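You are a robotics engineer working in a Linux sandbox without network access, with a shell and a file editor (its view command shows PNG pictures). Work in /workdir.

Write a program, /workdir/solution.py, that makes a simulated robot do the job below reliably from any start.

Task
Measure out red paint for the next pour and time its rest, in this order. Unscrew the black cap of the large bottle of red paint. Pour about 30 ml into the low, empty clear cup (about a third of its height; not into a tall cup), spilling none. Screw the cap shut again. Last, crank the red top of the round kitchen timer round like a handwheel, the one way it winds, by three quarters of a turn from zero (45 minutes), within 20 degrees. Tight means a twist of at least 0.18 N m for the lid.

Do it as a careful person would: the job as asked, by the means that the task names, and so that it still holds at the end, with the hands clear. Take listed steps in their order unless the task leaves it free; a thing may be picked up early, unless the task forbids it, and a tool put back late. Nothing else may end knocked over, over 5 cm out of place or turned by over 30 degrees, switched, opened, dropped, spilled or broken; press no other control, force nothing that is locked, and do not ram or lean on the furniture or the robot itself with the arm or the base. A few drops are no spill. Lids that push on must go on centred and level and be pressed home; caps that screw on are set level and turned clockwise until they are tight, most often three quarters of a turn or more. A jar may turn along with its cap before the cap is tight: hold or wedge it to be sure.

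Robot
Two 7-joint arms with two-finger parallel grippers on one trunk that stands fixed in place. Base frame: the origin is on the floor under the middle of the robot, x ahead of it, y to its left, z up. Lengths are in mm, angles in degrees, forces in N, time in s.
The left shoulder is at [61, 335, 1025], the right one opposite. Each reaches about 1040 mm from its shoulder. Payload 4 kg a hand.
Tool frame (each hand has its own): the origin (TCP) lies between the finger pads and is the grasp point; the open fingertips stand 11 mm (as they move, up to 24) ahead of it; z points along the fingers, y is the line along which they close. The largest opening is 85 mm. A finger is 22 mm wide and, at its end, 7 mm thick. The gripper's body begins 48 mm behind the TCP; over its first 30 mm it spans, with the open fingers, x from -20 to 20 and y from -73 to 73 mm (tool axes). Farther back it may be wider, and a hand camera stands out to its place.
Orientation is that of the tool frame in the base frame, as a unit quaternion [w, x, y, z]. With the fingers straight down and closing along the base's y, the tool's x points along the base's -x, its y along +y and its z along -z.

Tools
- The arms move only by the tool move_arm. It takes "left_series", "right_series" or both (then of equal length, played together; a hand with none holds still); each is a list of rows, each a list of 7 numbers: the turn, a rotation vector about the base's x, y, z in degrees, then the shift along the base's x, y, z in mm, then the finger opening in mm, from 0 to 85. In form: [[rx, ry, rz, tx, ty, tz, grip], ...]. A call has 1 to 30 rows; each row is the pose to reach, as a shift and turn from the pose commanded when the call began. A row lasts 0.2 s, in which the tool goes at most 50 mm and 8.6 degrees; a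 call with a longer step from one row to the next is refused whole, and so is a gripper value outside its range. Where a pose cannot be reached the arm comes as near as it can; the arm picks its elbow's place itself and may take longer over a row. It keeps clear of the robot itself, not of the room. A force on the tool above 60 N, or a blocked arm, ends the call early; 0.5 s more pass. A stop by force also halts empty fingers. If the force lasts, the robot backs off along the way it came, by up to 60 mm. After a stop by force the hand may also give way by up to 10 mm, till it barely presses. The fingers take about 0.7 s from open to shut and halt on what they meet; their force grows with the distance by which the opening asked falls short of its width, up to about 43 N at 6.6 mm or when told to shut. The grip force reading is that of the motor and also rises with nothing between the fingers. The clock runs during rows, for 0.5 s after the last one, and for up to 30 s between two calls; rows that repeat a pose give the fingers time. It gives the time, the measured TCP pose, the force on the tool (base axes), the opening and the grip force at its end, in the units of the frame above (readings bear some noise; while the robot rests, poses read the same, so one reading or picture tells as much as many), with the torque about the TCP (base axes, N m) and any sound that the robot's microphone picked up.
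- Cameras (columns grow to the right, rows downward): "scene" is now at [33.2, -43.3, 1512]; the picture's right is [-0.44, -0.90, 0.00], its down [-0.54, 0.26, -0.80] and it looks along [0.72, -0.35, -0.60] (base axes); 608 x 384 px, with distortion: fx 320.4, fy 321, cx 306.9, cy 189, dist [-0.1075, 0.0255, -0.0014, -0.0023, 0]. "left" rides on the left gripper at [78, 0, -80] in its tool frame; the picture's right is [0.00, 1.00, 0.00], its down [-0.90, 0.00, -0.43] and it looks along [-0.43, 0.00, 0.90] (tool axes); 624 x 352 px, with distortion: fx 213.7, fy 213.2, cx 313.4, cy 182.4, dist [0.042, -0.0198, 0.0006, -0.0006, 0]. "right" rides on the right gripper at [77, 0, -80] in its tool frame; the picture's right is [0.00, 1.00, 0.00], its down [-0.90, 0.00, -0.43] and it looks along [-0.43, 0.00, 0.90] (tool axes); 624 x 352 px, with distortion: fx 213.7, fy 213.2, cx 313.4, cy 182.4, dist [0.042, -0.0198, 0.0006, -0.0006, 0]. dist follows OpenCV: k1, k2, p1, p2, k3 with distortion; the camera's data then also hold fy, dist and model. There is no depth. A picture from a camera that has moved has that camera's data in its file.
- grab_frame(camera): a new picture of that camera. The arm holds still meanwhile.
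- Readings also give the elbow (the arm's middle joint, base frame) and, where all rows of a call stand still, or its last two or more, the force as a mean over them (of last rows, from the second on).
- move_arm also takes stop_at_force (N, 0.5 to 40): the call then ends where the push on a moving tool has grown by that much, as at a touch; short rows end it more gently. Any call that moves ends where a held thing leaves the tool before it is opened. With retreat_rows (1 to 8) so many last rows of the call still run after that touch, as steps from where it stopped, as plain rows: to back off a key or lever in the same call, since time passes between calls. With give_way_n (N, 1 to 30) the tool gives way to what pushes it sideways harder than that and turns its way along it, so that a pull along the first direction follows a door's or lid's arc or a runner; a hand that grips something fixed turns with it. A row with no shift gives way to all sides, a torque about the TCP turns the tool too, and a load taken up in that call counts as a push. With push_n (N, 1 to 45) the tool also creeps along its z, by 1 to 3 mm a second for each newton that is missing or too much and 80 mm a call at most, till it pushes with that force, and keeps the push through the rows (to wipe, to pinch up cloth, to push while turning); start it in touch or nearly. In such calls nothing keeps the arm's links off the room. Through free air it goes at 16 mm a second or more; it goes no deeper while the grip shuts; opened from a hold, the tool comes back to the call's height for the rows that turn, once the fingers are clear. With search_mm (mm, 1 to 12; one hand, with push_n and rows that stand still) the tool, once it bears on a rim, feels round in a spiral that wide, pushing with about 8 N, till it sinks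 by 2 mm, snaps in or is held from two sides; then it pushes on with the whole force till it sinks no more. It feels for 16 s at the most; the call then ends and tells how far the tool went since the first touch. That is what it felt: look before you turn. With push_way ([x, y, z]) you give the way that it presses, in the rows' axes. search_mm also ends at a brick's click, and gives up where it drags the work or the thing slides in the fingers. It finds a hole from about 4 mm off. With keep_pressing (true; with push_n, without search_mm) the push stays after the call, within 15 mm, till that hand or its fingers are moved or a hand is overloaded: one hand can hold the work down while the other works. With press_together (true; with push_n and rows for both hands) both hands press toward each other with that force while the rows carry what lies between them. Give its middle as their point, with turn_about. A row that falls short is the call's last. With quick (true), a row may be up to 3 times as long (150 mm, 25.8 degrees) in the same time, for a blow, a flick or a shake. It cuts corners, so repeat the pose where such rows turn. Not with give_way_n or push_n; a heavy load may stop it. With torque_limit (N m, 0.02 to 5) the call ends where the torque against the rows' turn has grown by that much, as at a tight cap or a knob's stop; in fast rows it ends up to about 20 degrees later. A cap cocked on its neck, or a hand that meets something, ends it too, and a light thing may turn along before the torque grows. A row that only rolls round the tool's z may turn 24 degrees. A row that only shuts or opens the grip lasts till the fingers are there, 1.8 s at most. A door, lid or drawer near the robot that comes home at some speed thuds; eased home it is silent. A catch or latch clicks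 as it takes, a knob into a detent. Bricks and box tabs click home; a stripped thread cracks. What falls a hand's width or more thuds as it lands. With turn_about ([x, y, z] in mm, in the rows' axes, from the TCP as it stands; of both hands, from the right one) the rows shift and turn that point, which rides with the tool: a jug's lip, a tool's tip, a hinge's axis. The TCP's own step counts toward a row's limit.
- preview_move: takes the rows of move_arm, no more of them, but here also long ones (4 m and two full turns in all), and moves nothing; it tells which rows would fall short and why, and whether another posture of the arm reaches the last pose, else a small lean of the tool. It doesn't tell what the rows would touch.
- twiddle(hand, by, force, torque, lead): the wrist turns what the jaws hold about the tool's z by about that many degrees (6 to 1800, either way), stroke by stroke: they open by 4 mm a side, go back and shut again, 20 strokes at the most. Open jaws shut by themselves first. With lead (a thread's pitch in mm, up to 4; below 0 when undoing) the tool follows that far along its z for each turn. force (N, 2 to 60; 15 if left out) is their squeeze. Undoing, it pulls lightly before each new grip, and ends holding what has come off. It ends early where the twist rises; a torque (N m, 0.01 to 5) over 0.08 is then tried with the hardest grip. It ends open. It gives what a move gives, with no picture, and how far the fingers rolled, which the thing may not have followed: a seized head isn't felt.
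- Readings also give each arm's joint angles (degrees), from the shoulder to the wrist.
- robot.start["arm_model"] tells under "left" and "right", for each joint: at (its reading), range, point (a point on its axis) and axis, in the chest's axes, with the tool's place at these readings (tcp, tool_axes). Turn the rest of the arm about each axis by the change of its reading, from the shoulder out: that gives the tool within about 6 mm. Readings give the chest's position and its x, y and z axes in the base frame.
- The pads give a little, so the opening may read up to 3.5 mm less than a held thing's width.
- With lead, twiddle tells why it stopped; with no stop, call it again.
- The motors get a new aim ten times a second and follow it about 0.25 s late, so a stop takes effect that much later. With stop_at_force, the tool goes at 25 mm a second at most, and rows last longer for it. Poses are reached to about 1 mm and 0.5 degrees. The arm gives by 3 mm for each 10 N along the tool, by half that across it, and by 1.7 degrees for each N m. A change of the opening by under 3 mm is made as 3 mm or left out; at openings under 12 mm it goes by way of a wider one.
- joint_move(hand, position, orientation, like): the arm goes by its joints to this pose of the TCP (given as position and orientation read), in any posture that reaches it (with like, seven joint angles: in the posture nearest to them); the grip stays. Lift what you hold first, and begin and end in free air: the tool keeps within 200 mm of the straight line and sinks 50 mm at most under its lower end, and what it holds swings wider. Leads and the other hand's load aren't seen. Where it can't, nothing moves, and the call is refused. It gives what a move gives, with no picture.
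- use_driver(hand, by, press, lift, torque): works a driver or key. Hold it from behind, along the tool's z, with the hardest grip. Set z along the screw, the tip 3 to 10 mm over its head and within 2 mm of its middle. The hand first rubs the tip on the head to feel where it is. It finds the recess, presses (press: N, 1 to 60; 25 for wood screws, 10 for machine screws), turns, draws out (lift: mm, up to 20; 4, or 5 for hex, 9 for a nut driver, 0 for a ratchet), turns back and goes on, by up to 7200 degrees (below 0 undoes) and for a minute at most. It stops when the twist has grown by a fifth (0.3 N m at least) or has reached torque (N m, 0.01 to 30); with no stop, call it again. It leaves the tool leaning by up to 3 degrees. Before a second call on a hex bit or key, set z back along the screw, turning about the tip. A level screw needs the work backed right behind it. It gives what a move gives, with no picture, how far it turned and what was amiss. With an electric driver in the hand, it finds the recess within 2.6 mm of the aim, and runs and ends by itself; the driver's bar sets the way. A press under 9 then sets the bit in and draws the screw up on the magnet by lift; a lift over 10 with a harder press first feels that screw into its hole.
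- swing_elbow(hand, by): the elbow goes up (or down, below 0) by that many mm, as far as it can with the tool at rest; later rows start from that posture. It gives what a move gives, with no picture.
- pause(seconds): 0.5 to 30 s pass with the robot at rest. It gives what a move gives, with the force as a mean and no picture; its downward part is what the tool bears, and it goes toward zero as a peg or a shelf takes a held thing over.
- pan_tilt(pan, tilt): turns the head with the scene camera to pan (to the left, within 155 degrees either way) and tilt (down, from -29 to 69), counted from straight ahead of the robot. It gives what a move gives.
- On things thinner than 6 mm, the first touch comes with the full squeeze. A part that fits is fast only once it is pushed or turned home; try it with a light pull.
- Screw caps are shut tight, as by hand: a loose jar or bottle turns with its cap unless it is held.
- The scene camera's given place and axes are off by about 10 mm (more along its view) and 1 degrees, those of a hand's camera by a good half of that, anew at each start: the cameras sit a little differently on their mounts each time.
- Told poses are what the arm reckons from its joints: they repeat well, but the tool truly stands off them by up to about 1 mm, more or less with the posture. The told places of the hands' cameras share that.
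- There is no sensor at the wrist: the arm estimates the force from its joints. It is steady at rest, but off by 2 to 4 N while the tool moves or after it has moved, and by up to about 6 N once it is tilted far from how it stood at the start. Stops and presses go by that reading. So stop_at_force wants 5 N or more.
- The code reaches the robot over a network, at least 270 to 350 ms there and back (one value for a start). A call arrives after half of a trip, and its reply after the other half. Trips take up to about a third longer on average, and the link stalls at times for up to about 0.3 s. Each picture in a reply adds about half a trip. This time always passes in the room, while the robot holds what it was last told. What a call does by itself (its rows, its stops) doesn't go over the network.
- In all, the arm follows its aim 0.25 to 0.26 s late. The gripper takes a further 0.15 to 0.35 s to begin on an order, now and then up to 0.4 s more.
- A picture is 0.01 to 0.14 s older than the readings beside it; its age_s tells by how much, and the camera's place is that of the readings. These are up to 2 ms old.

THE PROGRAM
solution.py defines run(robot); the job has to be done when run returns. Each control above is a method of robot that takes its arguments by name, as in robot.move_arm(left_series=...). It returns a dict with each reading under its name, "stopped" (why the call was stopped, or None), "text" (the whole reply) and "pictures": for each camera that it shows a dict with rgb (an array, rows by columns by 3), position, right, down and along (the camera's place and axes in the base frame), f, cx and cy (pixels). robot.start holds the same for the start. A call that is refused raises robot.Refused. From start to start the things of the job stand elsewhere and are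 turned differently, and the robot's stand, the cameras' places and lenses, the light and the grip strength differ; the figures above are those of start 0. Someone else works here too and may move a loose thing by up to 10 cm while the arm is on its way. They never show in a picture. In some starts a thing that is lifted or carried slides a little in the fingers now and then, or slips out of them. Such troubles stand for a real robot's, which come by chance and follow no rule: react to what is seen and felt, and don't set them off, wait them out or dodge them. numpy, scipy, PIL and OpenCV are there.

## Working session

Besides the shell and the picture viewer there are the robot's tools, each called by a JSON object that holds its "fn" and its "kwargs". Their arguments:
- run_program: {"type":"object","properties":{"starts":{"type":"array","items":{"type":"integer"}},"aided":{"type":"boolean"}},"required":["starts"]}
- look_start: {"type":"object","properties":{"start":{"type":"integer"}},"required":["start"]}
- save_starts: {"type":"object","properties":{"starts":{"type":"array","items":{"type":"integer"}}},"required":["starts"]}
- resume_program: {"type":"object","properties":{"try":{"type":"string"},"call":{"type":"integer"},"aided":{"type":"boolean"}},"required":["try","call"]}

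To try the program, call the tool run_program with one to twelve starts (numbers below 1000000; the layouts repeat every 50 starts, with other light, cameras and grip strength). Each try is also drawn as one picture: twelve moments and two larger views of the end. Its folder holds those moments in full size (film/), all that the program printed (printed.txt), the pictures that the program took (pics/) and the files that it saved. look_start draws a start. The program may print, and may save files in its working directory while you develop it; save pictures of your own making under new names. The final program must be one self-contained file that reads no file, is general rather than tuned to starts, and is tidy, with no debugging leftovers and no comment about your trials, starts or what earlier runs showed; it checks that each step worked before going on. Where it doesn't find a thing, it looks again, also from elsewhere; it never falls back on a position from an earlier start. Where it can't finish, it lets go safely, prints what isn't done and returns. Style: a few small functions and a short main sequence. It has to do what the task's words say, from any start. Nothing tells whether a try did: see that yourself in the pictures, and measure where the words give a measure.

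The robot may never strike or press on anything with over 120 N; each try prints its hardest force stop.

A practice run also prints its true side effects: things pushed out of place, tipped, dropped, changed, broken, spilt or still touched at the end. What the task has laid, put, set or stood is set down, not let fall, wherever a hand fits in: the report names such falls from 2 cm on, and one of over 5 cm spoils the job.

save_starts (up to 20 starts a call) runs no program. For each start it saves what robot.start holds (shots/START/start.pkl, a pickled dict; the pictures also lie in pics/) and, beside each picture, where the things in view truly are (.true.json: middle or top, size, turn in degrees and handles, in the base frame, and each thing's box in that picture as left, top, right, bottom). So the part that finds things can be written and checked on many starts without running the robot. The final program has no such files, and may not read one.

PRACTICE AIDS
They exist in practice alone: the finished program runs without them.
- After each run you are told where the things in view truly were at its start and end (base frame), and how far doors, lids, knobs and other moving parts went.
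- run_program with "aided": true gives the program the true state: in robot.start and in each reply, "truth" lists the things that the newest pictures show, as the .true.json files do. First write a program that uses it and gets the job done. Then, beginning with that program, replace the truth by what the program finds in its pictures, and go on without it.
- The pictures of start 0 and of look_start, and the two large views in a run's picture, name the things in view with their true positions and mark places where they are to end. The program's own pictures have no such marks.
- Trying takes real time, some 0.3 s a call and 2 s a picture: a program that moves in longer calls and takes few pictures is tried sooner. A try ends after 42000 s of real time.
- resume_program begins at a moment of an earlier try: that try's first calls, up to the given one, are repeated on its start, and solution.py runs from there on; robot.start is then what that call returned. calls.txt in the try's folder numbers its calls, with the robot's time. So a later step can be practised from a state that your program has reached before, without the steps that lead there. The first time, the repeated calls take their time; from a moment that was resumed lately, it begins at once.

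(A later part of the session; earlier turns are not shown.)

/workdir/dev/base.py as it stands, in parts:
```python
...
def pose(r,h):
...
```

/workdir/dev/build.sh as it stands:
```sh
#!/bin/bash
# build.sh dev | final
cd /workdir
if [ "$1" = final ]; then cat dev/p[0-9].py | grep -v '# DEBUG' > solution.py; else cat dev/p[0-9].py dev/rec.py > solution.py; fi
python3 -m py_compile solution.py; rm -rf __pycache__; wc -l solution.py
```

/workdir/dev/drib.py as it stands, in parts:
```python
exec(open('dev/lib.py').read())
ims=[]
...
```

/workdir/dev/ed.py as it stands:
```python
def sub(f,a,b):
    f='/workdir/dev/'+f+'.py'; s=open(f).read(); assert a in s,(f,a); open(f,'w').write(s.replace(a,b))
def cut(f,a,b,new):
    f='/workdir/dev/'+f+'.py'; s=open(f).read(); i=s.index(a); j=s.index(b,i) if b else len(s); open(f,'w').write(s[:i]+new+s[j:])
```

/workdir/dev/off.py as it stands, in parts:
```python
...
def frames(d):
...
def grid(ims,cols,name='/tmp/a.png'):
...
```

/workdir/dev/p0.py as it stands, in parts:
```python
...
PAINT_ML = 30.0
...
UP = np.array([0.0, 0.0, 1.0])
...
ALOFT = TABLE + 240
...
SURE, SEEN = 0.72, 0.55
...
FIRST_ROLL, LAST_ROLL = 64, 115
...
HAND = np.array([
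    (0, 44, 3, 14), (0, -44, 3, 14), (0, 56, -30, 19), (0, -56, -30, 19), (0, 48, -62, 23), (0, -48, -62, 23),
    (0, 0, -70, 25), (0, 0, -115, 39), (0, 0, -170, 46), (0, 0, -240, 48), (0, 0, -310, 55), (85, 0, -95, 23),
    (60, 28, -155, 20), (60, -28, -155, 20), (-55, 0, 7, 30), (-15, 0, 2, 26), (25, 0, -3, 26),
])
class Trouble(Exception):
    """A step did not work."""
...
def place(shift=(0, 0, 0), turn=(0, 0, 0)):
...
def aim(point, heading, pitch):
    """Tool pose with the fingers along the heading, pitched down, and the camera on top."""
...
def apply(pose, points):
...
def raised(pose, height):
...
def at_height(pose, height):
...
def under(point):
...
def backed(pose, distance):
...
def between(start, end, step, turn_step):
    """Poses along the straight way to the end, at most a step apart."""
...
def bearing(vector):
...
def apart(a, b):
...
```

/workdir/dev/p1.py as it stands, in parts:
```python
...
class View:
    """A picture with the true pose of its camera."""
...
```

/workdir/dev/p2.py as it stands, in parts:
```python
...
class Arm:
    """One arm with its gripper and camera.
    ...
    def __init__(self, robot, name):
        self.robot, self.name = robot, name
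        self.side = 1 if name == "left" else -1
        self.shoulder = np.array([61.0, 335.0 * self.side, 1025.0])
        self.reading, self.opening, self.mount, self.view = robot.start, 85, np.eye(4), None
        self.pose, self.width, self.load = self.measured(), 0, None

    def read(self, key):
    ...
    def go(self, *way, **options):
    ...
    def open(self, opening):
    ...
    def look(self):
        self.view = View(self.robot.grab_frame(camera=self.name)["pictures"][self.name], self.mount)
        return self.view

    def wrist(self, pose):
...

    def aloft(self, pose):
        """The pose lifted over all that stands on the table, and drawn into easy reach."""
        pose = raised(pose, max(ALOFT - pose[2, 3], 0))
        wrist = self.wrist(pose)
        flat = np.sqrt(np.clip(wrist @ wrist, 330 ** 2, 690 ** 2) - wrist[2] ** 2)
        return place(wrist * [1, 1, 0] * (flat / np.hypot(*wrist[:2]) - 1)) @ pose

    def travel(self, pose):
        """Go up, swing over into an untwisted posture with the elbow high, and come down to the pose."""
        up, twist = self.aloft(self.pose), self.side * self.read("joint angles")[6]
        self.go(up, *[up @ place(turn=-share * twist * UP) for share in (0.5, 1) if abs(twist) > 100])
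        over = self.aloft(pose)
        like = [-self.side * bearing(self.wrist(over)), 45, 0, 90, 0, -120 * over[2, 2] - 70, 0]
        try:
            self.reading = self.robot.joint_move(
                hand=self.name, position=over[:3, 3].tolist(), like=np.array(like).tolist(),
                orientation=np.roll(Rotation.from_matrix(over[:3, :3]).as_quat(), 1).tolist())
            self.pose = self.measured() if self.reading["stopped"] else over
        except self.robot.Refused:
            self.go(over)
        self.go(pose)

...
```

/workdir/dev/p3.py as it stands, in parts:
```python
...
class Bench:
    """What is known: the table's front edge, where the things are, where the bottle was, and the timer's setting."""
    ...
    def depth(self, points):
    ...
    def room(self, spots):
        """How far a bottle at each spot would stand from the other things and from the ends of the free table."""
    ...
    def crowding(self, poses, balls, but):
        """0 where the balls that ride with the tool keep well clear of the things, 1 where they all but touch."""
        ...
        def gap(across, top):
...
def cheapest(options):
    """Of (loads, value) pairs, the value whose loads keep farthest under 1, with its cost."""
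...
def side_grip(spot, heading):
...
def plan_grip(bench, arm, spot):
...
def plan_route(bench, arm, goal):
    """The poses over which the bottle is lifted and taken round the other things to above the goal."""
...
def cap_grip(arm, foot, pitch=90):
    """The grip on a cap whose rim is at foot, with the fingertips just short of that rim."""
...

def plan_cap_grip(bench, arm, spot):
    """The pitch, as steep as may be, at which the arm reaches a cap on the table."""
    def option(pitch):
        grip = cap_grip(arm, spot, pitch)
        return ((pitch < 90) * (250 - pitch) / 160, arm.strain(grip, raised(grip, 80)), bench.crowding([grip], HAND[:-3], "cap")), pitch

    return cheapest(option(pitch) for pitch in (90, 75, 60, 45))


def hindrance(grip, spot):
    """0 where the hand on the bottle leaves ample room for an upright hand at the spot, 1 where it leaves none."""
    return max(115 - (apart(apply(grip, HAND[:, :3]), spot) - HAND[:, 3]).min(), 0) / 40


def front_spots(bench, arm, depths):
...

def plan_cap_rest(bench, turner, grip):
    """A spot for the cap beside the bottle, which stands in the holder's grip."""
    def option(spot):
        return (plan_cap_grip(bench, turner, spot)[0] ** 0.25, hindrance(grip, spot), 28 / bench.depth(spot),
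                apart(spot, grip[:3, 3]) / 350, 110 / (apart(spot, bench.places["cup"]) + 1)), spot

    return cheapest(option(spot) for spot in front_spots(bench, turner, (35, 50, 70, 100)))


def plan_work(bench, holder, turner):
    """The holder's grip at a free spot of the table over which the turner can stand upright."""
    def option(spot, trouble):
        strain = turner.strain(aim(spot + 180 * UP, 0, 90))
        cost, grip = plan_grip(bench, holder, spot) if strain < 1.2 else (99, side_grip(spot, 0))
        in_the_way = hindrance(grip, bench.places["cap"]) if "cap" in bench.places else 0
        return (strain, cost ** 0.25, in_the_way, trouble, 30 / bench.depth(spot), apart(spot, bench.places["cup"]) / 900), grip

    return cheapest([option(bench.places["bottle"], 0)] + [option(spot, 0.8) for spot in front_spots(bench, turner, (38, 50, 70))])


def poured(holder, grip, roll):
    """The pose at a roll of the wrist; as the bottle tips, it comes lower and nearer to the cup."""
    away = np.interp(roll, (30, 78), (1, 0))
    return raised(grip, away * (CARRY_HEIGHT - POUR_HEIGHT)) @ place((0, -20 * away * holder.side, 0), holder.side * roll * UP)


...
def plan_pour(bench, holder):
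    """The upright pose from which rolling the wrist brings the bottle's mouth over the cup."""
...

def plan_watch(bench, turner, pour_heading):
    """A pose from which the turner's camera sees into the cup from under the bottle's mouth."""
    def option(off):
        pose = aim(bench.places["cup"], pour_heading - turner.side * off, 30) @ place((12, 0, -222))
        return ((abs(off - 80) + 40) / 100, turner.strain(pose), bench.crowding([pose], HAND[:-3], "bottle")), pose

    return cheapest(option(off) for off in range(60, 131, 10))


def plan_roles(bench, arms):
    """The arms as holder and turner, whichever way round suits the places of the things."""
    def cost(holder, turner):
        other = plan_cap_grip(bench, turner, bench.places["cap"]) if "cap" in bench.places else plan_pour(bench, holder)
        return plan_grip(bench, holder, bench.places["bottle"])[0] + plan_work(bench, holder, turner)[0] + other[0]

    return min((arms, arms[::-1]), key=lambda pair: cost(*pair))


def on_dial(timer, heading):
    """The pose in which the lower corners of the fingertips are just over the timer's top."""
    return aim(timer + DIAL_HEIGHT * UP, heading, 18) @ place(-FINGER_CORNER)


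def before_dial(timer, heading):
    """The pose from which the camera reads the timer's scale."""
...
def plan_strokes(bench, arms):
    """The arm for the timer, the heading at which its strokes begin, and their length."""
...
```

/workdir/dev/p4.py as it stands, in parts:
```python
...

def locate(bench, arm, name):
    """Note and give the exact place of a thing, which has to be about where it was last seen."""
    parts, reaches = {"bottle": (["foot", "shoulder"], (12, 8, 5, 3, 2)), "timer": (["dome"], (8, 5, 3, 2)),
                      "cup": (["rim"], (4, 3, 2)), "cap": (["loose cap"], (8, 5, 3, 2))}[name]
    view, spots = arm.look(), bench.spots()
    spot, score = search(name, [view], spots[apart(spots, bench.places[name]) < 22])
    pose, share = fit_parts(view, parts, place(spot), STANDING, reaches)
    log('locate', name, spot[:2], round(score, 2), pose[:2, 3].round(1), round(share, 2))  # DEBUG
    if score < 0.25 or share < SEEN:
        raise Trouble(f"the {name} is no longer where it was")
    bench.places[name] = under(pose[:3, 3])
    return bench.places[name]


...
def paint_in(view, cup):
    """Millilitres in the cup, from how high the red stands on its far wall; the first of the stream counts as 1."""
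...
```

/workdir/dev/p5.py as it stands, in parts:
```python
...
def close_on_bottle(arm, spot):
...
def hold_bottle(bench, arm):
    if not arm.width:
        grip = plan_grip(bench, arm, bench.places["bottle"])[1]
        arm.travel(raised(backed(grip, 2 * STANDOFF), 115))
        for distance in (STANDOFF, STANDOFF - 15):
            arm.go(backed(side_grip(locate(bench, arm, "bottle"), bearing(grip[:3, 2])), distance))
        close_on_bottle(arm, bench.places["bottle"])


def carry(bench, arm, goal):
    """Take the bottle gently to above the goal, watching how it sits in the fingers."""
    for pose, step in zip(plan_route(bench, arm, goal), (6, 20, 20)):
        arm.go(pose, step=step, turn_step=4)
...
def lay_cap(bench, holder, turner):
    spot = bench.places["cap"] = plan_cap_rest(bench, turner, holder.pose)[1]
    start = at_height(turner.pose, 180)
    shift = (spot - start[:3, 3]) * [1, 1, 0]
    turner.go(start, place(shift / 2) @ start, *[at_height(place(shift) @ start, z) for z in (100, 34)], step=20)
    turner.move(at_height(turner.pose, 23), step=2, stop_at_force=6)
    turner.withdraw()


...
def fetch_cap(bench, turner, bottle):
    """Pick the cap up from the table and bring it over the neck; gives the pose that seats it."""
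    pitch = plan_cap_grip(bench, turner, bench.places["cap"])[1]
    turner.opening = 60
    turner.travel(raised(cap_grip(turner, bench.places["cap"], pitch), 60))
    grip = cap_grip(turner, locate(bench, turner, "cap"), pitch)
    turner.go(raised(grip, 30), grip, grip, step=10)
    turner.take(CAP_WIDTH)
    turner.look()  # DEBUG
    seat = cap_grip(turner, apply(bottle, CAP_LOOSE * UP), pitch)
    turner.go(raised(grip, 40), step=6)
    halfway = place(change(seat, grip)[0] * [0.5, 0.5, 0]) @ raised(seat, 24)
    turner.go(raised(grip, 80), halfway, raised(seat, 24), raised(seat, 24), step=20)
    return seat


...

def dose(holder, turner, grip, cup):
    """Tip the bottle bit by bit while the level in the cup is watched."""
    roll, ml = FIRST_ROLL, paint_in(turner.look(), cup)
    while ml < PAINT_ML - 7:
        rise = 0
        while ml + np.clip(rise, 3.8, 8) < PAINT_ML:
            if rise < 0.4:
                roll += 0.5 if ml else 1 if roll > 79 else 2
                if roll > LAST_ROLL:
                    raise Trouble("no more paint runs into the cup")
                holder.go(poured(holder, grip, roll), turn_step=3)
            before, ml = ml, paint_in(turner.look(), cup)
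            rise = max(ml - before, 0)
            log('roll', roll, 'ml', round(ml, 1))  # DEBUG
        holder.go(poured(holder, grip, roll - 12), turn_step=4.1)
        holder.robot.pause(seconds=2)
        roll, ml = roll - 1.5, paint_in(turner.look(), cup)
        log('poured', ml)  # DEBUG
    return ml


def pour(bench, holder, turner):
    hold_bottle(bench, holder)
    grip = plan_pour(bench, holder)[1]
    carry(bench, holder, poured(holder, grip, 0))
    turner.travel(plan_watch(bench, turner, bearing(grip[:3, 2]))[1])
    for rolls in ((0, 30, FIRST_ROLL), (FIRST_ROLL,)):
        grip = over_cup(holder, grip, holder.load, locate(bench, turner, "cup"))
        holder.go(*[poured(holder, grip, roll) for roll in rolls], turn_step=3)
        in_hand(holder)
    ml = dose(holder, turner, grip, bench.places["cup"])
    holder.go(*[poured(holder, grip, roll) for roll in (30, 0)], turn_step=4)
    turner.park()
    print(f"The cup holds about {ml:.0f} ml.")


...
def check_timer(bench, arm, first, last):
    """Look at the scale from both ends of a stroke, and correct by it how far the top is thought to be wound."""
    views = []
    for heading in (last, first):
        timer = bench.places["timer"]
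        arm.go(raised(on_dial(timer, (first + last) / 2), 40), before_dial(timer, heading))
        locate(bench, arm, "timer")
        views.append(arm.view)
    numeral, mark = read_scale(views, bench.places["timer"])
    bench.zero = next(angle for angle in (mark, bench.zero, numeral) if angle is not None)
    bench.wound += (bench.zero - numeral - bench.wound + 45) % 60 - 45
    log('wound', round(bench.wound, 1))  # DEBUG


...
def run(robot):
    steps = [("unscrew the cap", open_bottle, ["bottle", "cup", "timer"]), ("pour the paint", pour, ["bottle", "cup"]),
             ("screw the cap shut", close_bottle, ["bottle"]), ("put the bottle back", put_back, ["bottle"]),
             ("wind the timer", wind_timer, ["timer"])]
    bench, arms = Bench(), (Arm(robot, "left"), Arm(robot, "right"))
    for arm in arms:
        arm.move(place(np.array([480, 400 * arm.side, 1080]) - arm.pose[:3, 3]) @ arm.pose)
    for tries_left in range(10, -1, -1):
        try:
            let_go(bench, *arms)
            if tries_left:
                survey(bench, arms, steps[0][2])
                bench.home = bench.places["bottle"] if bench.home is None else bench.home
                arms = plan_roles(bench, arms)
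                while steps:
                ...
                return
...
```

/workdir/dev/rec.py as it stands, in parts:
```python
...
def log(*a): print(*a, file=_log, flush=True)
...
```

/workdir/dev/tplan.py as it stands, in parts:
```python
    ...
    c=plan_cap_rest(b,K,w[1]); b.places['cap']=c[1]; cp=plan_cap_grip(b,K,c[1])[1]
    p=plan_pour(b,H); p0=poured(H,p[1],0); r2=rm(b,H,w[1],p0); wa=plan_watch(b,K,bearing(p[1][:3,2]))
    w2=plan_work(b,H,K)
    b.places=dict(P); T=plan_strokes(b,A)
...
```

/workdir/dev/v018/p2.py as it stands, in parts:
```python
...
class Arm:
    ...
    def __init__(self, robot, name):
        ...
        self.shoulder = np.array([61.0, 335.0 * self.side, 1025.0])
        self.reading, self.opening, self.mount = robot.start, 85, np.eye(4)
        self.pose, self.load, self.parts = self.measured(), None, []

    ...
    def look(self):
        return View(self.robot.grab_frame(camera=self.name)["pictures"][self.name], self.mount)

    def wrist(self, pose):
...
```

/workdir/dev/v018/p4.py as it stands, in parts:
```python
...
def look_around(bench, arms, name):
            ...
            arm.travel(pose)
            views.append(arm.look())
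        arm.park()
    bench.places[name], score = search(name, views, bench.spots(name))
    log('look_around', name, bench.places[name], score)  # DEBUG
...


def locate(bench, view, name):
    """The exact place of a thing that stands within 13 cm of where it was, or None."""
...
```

View /tmp/a.png

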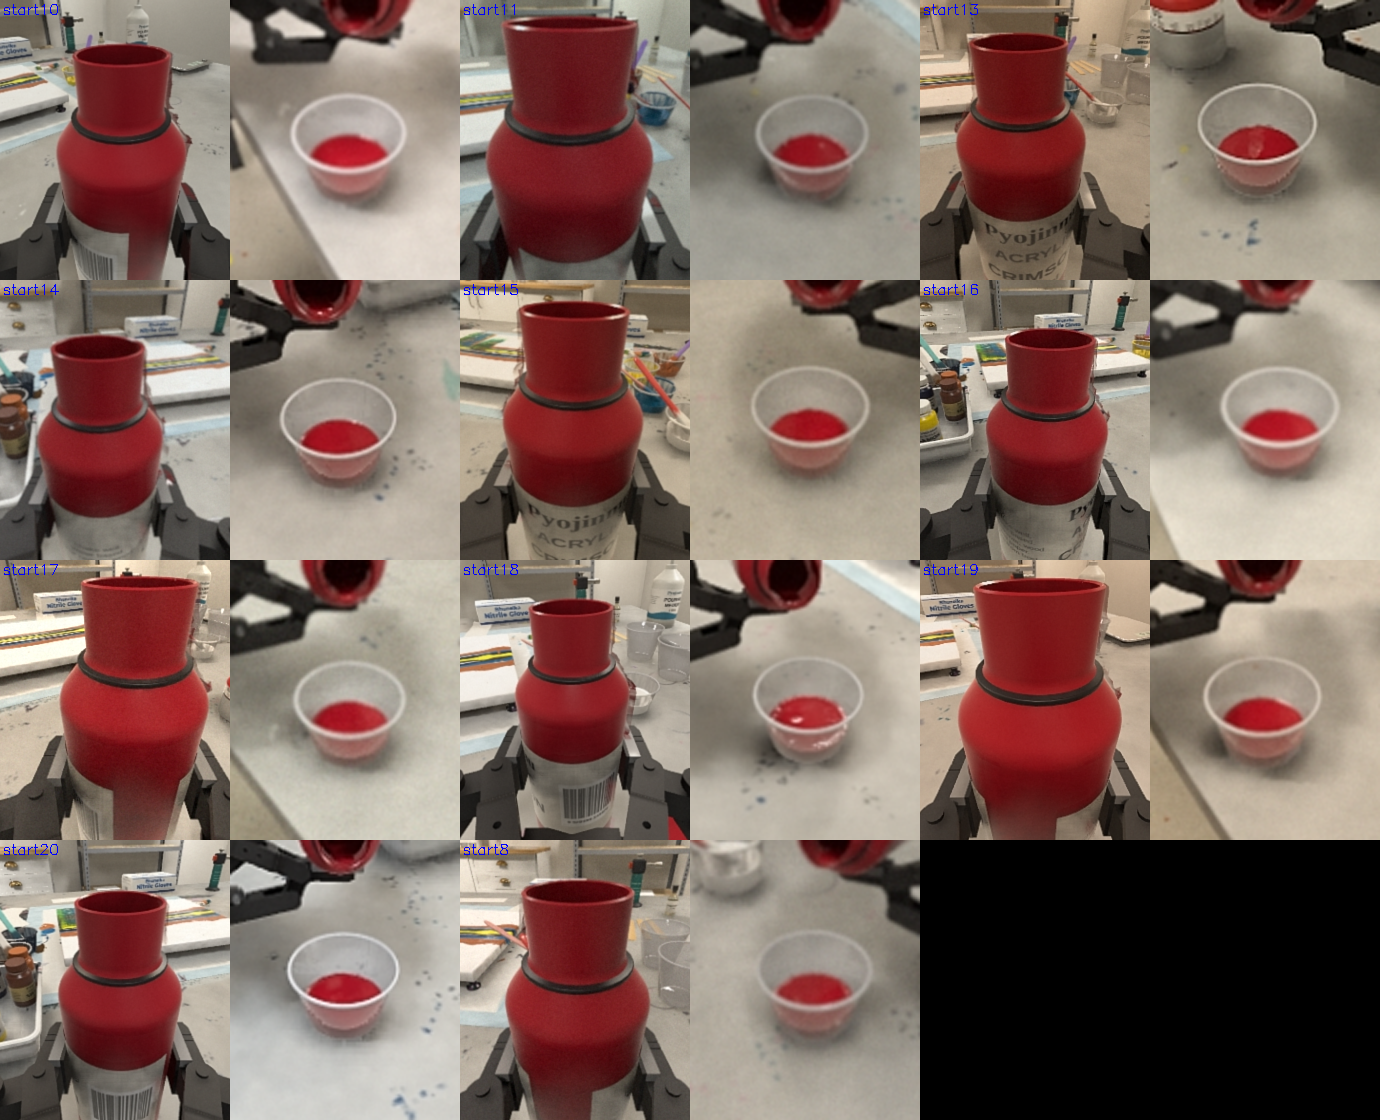

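```bash
cd /workdir; python3 dev/sum.py runs/025* | grep -E "^==|dose" | cut -c1-330; python3 - <<'E'
exec(open('dev/lib.py').read())
F=frames('runs/025_start10')
ds=[f for f in F if 'dose' in f['who'] and 'look' in f['who']]
print(len(ds))
ims=[]
for f in ds[-21:]:
    b=cv2.resize(f['pic']['rgb'][40:180,275:350],None,fx=2.6,fy=2.6,interpolation=cv2.INTER_CUBIC); cv2.putText(b,str(f['last']['time']),(2,350),0,.5,(0,0,255),1); ims.append(b)
grid(ims,7)
E
```

```text
== runs/025_start10
 dose 87:16.9 87:18.6 87:19.9 87:20.4 87:21.3 87:21.7 87:24.4 87:24.0 87.5:26.8 | [31.0] seat ['12.6', '-1.9'] gap ['[0.3 0.2 0.3]']
== runs/025_start11
 dose 88:1.0 88:7.3 88:18.6 88:22.6 88:25.4 88:28.6 | [31.5] seat ['1.2'] gap ['[0.5 0.4 0.3]']
== runs/025_start13
 dose 88:1.5 88:15.1 88:21.3 88:24.0 88:27.2 | [31.0] seat ['-5.0'] gap ['[0.2 0. 0.1]']
== runs/025_start14
 dose 86:1.0 86:6.5 86:11.8 86:14.3 86:16.4 86:16.9 86:18.6 86:19.0 86:19.9 86:21.7 86:22.2 86:22.2 86.5:24.9 86.5:26.3 | [29.6] seat ['-5.0'] gap ['[0.3 0.2 0.3]']
== runs/025_start15
 dose 86:1.0 86:12.2 86:15.6 86:16.0 86:17.3 86:18.6 86:19.0 86:19.5 86:21.3 86:21.3 86.5:24.0 86.5:26.8 | [29.1] seat ['0.2'] gap ['[0.2 0.1 0.]']
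== runs/025_start16
 dose 84:9.7 84:11.0 84:13.0 84:12.6 84.5:13.9 84.5:13.9 85.0:16.4 85.0:16.9 85.0:16.9 85.5:18.6 85.5:18.6 86.0:21.7 86.0:21.7 86.5:23.5 86.5:24.4 86.5:26.3 | [28.6] seat ['14.1', '-0.6'] gap ['[0.2 0.1 0.2]']
== runs/025_start17
 dose 85:11.4 85:13.0 85:13.9 85:15.1 85:14.7 85.5:17.7 85.5:18.2 85.5:18.2 86.0:21.7 86.0:21.3 86.5:23.5 86.5:25.4 86.5:26.3 | [29.6] seat ['-1.0'] gap ['[0.1 -0.1 0.]']
== runs/025_start18
 dose 88:1.0 88:10.1 88:18.2 88:21.3 88:23.5 88:25.4 88:27.7 | [31.0] seat ['13.6', '-0.8'] gap ['[0.1 -0.1 -0.1]']
== runs/025_start19
 dose 85:11.8 85:12.2 85:13.5 85:13.9 85:13.9 85.5:16.0 85.5:17.7 85.5:17.7 86.0:19.5 86.0:20.4 86.0:20.8 86.0:20.4 86.5:23.1 86.5:24.0 86.5:24.0 87.0:26.3 | [30.1] seat ['-5.0'] gap ['[0.1 0. 0.2]']
== runs/025_start20
 dose 84:6.5 84:9.3 84:11.4 84:12.6 84:13.0 84:13.5 84:14.3 84:14.3 84.5:15.1 84.5:16.0 84.5:16.0 85.0:18.2 85.0:16.9 85.5:19.5 85.5:19.5 86.0:22.2 86.0:23.1 86.0:21.7 86.5:24.4 86.5:26.3 | [28.6] seat [] gap []
== runs/025_start5
 dose  | [] seat [] gap []
== runs/025_start8
 dose 85:8.1 85:7.3 85.5:6.1 86.0:17.7 86.0:17.7 86.5:20.8 86.5:20.4 87.0:24.9 87.0:26.8 | [27.2] seat ['0.6'] gap ['[0.4 0.2 0.3]']
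25
```

View /tmp/a.png

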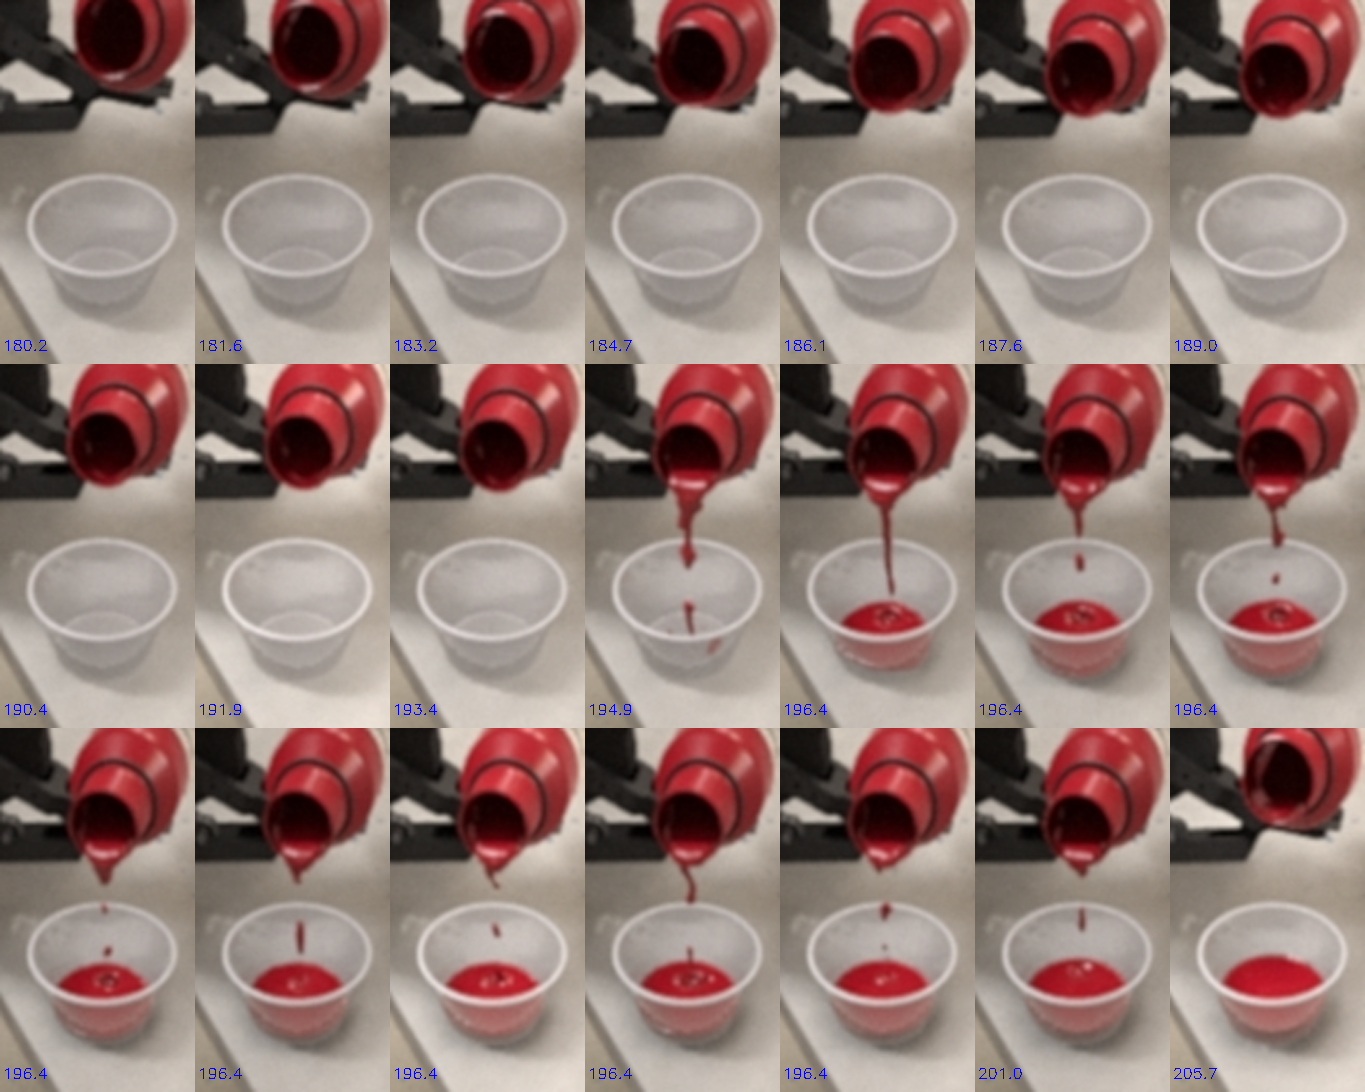

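```bash
cd /workdir; python3 - <<'E'
import sys; sys.path.insert(0,'dev')
from ed import *
cut('p2','    def aloft','    def travel','''    def within(self, pose, span=728):
        """The pose shifted level, if need be, till the wrist is no farther than the span from the shoulder."""
        wrist = self.wrist(pose)
        flat = np.sqrt(np.clip(wrist @ wrist, 330 ** 2, span ** 2) - wrist[2] ** 2)
        return place(wrist * [1, 1, 0] * (flat / np.hypot(*wrist[:2]) - 1)) @ pose

    def aloft(self, pose):
        """The pose lifted over all that stands on the table, and drawn into easy reach."""
        return self.within(raised(pose, max(ALOFT - pose[2, 3], 0)), 690)

''')
cut('p3','def plan_cap_grip','def hindrance','''def plan_cap_grip(bench, arm, spot, pitches=(90, 75, 60, 45)):
    """The pitch, as steep as may be, at which the arm reaches a cap on the table."""
    def option(pitch):
        grip = cap_grip(arm, spot, pitch)
        return ((pitch < 90) * (250 - pitch) / 160, arm.strain(grip, raised(grip, 60)), bench.crowding([grip], HAND[:-3], "cap")), pitch

    return cheapest(option(pitch) for pitch in pitches)


''')
cut('p3','def plan_cap_rest','def poured','''def plan_cap_rest(bench, turner, grip):
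    """A spot for the cap beside the bottle, which stands in the holder's grip."""
    def option(spot):
        return (plan_cap_grip(bench, turner, spot, [90])[0] ** 0.25, hindrance(grip, spot), 45 / (bench.depth(spot) + 20),
                apart(spot, grip[:3, 3]) / 350, *(100 / (apart(spot, bench.places[name]) + 1) for name in ("cup", "timer"))), spot

    return cheapest(option(spot) for spot in front_spots(bench, turner, (25, 35, 50, 70, 100, 130)))


def plan_work(bench, holder, turner):
    """The holder's grip at a free spot of the table over which the turner can stand upright."""
    def option(spot, trouble):
        strain = turner.strain(aim(spot + 180 * UP, 0, 90))
        cost, grip = plan_grip(bench, holder, spot) if strain < 1.35 else (999, side_grip(spot, 0))
        in_the_way = hindrance(grip, bench.places["cap"]) if "cap" in bench.places else 0
        return (strain, (strain / 1.15) ** 5, cost ** 0.25, in_the_way, trouble, 44 / (bench.depth(spot) + 20),
                apart(spot, bench.places["cup"]) / 900), grip

    spots = front_spots(bench, turner, (20, 28, 38, 50, 70, 100))
    return cheapest([option(bench.places["bottle"], 0)] + [option(spot, 0.8) for spot in spots])


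''')
sub('p5','''    turner.go(start, place(shift / 2) @ start, *[at_height(place(shift) @ start, z) for z in (100, 34)], step=20)
''','''    way = start, place(shift / 2) @ start, *[at_height(place(shift) @ start, z) for z in (100, 34)]
    turner.go(*map(turner.within, way), step=20)
''')
sub('p5','''    turner.go(raised(grip, 80), halfway, raised(seat, 24), raised(seat, 24), step=20)
''','''    turner.go(turner.within(raised(grip, 80)), turner.within(halfway), raised(seat, 24), raised(seat, 24), step=20)
''')
sub('p4','''    if score < 0.25 or share < SEEN:
''','''    if score < 0.15 or share < 0.5:
''')
E
cat > dev/mc.py <<'E'
import sys,time; sys.path.insert(0,'dev')
from off import *
exec(''.join(open(f'dev/p{i}.py').read() for i in range(4)))
from multiprocessing import Pool
class Rb: start=pickle.load(open('shots/0/start.pkl','rb'))
A=(Arm(Rb,'left'),Arm(Rb,'right'))
L=pickle.load(open('dev/lay.pkl','rb'))
def rm(b,H,s,g):
    H.pose=s; r=plan_route(b,H,g); p=[x[:3,3] for x in r]
    w=between(r[0],r[1],15,4)+between(r[1],r[2],15,4)
    return int(b.room(np.r_[np.linspace(p[0],p[1],50),np.linspace(p[1],p[2],50)]).min()),H.strain(*w)
def make(s):
    e,P=L[s%30]
    if s<30: return e,dict(P)
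    rng=np.random.default_rng(s); e2=(rng.uniform(-.12,.12),rng.uniform(590,692))
    T=place((e2[1],0,0),-np.degrees(np.arctan(e2[0]))*UP)@np.linalg.inv(place((e[1],0,0),-np.degrees(np.arctan(e[0]))*UP))
    P={k:apply(T,v)+[0,0,0] for k,v in P.items()}
    dy=-(e2[0]-e[0])*640
    P={k:v+[e2[0]*dy,dy,0] for k,v in P.items()}
    return e2,P
def one(s):
    e,P=make(s)
    b=Bench(); b.edge=e; b.places=dict(P)
    H,K=plan_roles(b,A); gap=lambda poses,balls,but:25-20*b.crowding(poses,balls,but)
    g=plan_grip(b,H,P['bottle'])[1]; G={'grip':gap([g,backed(g,40),backed(g,75)],HAND,'bottle')}; S={'grip':H.strain(g,backed(g,75))}
    w=plan_work(b,H,K)[1]; G['r1'],S['r1']=rm(b,H,g,w); b.places['bottle']=under(w[:3,3]); G['work']=gap([w],HAND,'bottle'); S['turn']=K.strain(aim(under(w[:3,3])+180*UP,0,90))
    c=plan_cap_rest(b,K,w)[1]; b.places['cap']=c; G['cap']=gap([cap_grip(K,c)],HAND[:-3],'cap'); S['cap']=K.strain(raised(cap_grip(K,c),30)); G['hind']=(1-hindrance(w,c))*40+10
    p=plan_pour(b,H)[1]; p0=poured(H,p,0); G['r2'],S['r2']=rm(b,H,w,p0); G['pour']=gap([poured(H,p,r) for r in range(0,100,10)],HAND,'bottle')
    wa=plan_watch(b,K,bearing(p[:3,2]))[1]; S['watch']=K.strain(wa); G['watch']=gap([wa],HAND[:-3],'bottle')
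    b.places=dict(P); a,f,st=plan_strokes(b,A)[1]; way=[on_dial(P['timer'],f-t) for t in np.linspace(0,st,9)]+[before_dial(P['timer'],f),before_dial(P['timer'],f-st)]
    S['dial']=a.strain(*way); G['dial']=gap(way,HAND[:-3],'timer')
    bad={k:round(float(v)) for k,v in G.items() if v<8}|{k+'S':round(float(v),2) for k,v in S.items() if v>1.03}
    if bad: return f"{s} ({s%30}) edge {e[0]:.2f} {e[1]:.0f} {H.name[0]} work {w[:2,3].round()} d{b.depth(w[:3,3]):.0f} cap {c[:2].round()} d{b.depth(c):.0f} {bad}"
if __name__=='__main__':
    for l in Pool(2).imap(one,range(int(sys.argv[1]))):
        if l: print(l,flush=True)
E
time python3 dev/mc.py 300
```

```text
3 (3) edge 0.05 662 l work [ 698. -260.] d50 cap [ 683. -520.] d50 {'grip': 7}
18 (18) edge -0.08 632 r work [675. 293.] d68 cap [695. 440.] d100 {'r2': -6}
20 (20) edge 0.12 648 l work [ 688. -240.] d70 cap [678. -40.] d35 {'r2': 4}
34 (4) edge -0.12 679 l work [ 736. -240.] d28 cap [ 759. -380.] d35 {'turnS': 1.03}
44 (14) edge -0.09 616 l work [ 684. -200.] d50 cap [ 717. -340.] d70 {'r2': 7}
48 (18) edge -0.03 651 r work [712. 253.] d68 cap [710. 400.] d70 {'r2': -4}
78 (18) edge -0.02 683 r work [716. 260.] d38 cap [725. 420.] d50 {'r2': -13}
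85 (25) edge -0.11 638 r work [684. 220.] d70 cap [697. 380.] d100 {'gripS': 1.1}
104 (14) edge 0.08 661 l work [ 691. -240.] d50 cap [ 730. -380.] d100 {'r2': 0}
108 (18) edge 0.09 654 r work [713. 240.] d38 cap [737. 380.] d50 {'r2': -9}
132 (12) edge -0.09 672 r work [700. 260.] d50 cap [706. 420.] d70 {'watchS': 2.21}
138 (18) edge 0.02 670 r work [713. 260.] d38 cap [727. 400.] d50 {'r2': -11}
168 (18) edge -0.06 594 r work [647. 272.] d68 cap [702. 400.] d130 {'r2': -5}
183 (3) edge 0.11 682 l work [ 702. -280.] d50 cap [ 661. -520.] d35 {'grip': 6}
194 (14) edge 0.09 678 l work [ 706. -260.] d50 cap [ 712. -420.] d70 {'r2': 2}
198 (18) edge 0.07 674 r work [719. 240.] d28 cap [751. 380.] d50 {'r2': -13}
228 (18) edge 0.04 636 r work [712. 206.] d68 cap [720. 360.] d70 {'r2': -6}
254 (14) edge -0.01 643 l work [ 697. -240.] d50 cap [ 718. -380.] d70 {'r2': 6}
258 (18) edge -0.04 680 r work [708. 260.] d38 cap [735. 400.] d70 {'r2': -17}
288 (18) edge 0.06 627 r work [706. 194.] d68 cap [716. 340.] d70 {'r2': -6}
real	2m13.494s
user	4m21.479s
sys	0m0.152s
```

```bash
cd /workdir; python3 - <<'E'
import sys; sys.path.insert(0,'dev')
from ed import *
cut('p3','def plan_roles','def on_dial','''def plan_roles(bench, arms):
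    """The arms as holder and turner, whichever way round suits the places of the things."""
    def cost(holder, turner):
        plans = [plan_grip(bench, holder, bench.places["bottle"]), plan_work(bench, holder, turner), plan_pour(bench, holder)]
        plans.append(plan_watch(bench, turner, plans[-1][1]))
        if "cap" in bench.places:
            plans.append(plan_cap_grip(bench, turner, bench.places["cap"]))
        return sum(plan[0] for plan in plans)

    return min((arms, arms[::-1]), key=lambda pair: cost(*pair))


''')
sub('p3','def plan_watch(bench, turner, pour_heading):','def plan_watch(bench, turner, grip):')
sub('p3','pour_heading - turner.side * off','bearing(grip[:3, 2]) - turner.side * off')
sub('p5','plan_watch(bench, turner, bearing(grip[:3, 2]))[1]','plan_watch(bench, turner, grip)[1]')
sub('mc','bearing(p[:3,2]))[1]','p)[1]')
sub('tplan','bearing(p[1][:3,2]))\n','p[1])\n')
sub('p5','''                bench.home = bench.places["bottle"] if bench.home is None else bench.home
''','')
sub('p5','''        close_on_bottle(arm, bench.places["bottle"])


def carry''','''        close_on_bottle(arm, bench.places["bottle"])
        if bench.home is None:
            bench.home = bench.places["bottle"]


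def carry''')
cut('p5','def dose','def pour(','''def dose(bench, holder, turner, grip):
    """Tip the bottle bit by bit while the cup and the level in it are watched."""
    roll, ml = FIRST_ROLL, paint_in(turner.look(), bench.places["cup"])
    while ml < PAINT_ML - 7:
        rise = 0
        while ml + np.clip(rise, 3.8, 8) < PAINT_ML:
            if rise < 0.4:
                roll += 0.5 if ml else 1 if roll > 79 else 2
                if roll > LAST_ROLL:
                    raise Trouble("no more paint runs into the cup")
                holder.go(poured(holder, grip, roll), turn_step=3)
            view = turner.look()
            before, ml = ml, paint_in(view, bench.places["cup"])
            rise = max(ml - before, 0)
            if not ml:
                locate(bench, view, "cup")
            log('roll', roll, 'ml', round(ml, 1))  # DEBUG
        holder.go(poured(holder, grip, roll - 12), turn_step=4.1)
        holder.robot.pause(seconds=2)
        roll, ml = roll - 1.5, paint_in(turner.look(), bench.places["cup"])
        log('poured', ml)  # DEBUG
    return ml


''')
sub('p5','dose(holder, turner, grip, bench.places["cup"])','dose(bench, holder, turner, grip)')
sub('p4','def locate(bench, arm, name):','def locate(bench, view, name):')
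sub('p4','    view, spots = arm.look(), bench.spots()\n','    spots = bench.spots()\n')
sub('p5','locate(bench, arm, "bottle")','locate(bench, arm.look(), "bottle")')
sub('p5','locate(bench, turner, ','locate(bench, turner.look(), ')
sub('p5','''        locate(bench, arm, "timer")
        views.append(arm.view)
''','''        views.append(arm.look())
        locate(bench, views[-1], "timer")
''')
sub('p5','locate(bench, arm, "timer")','locate(bench, arm.look(), "timer")')
sub('p2','''        self.view = View(self.robot.grab_frame(camera=self.name)["pictures"][self.name], self.mount)
        return self.view
''','''        return View(self.robot.grab_frame(camera=self.name)["pictures"][self.name], self.mount)
''')
sub('p2','''        self.reading, self.opening, self.mount, self.view = robot.start, 85, np.eye(4), None
''','''        self.reading, self.opening, self.mount = robot.start, 85, np.eye(4)
''')
E
grep -n "locate(" dev/p*.py | cut -c1-140; dev/build.sh dev
```

```text
dev/p4.py:28:def locate(bench, view, name):
dev/p5.py:14:            arm.go(backed(side_grip(locate(bench, arm.look(), "bottle"), bearing(grip[:3, 2])), distance))
dev/p5.py:93:    grip = cap_grip(turner, locate(bench, turner.look(), "cap"), pitch)
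dev/p5.py:146:                locate(bench, view, "cup")
dev/p5.py:161:        grip = over_cup(holder, grip, holder.load, locate(bench, turner.look(), "cup"))
dev/p5.py:197:        locate(bench, views[-1], "timer")
dev/p5.py:208:    locate(bench, arm.look(), "timer")
1012 solution.py
```

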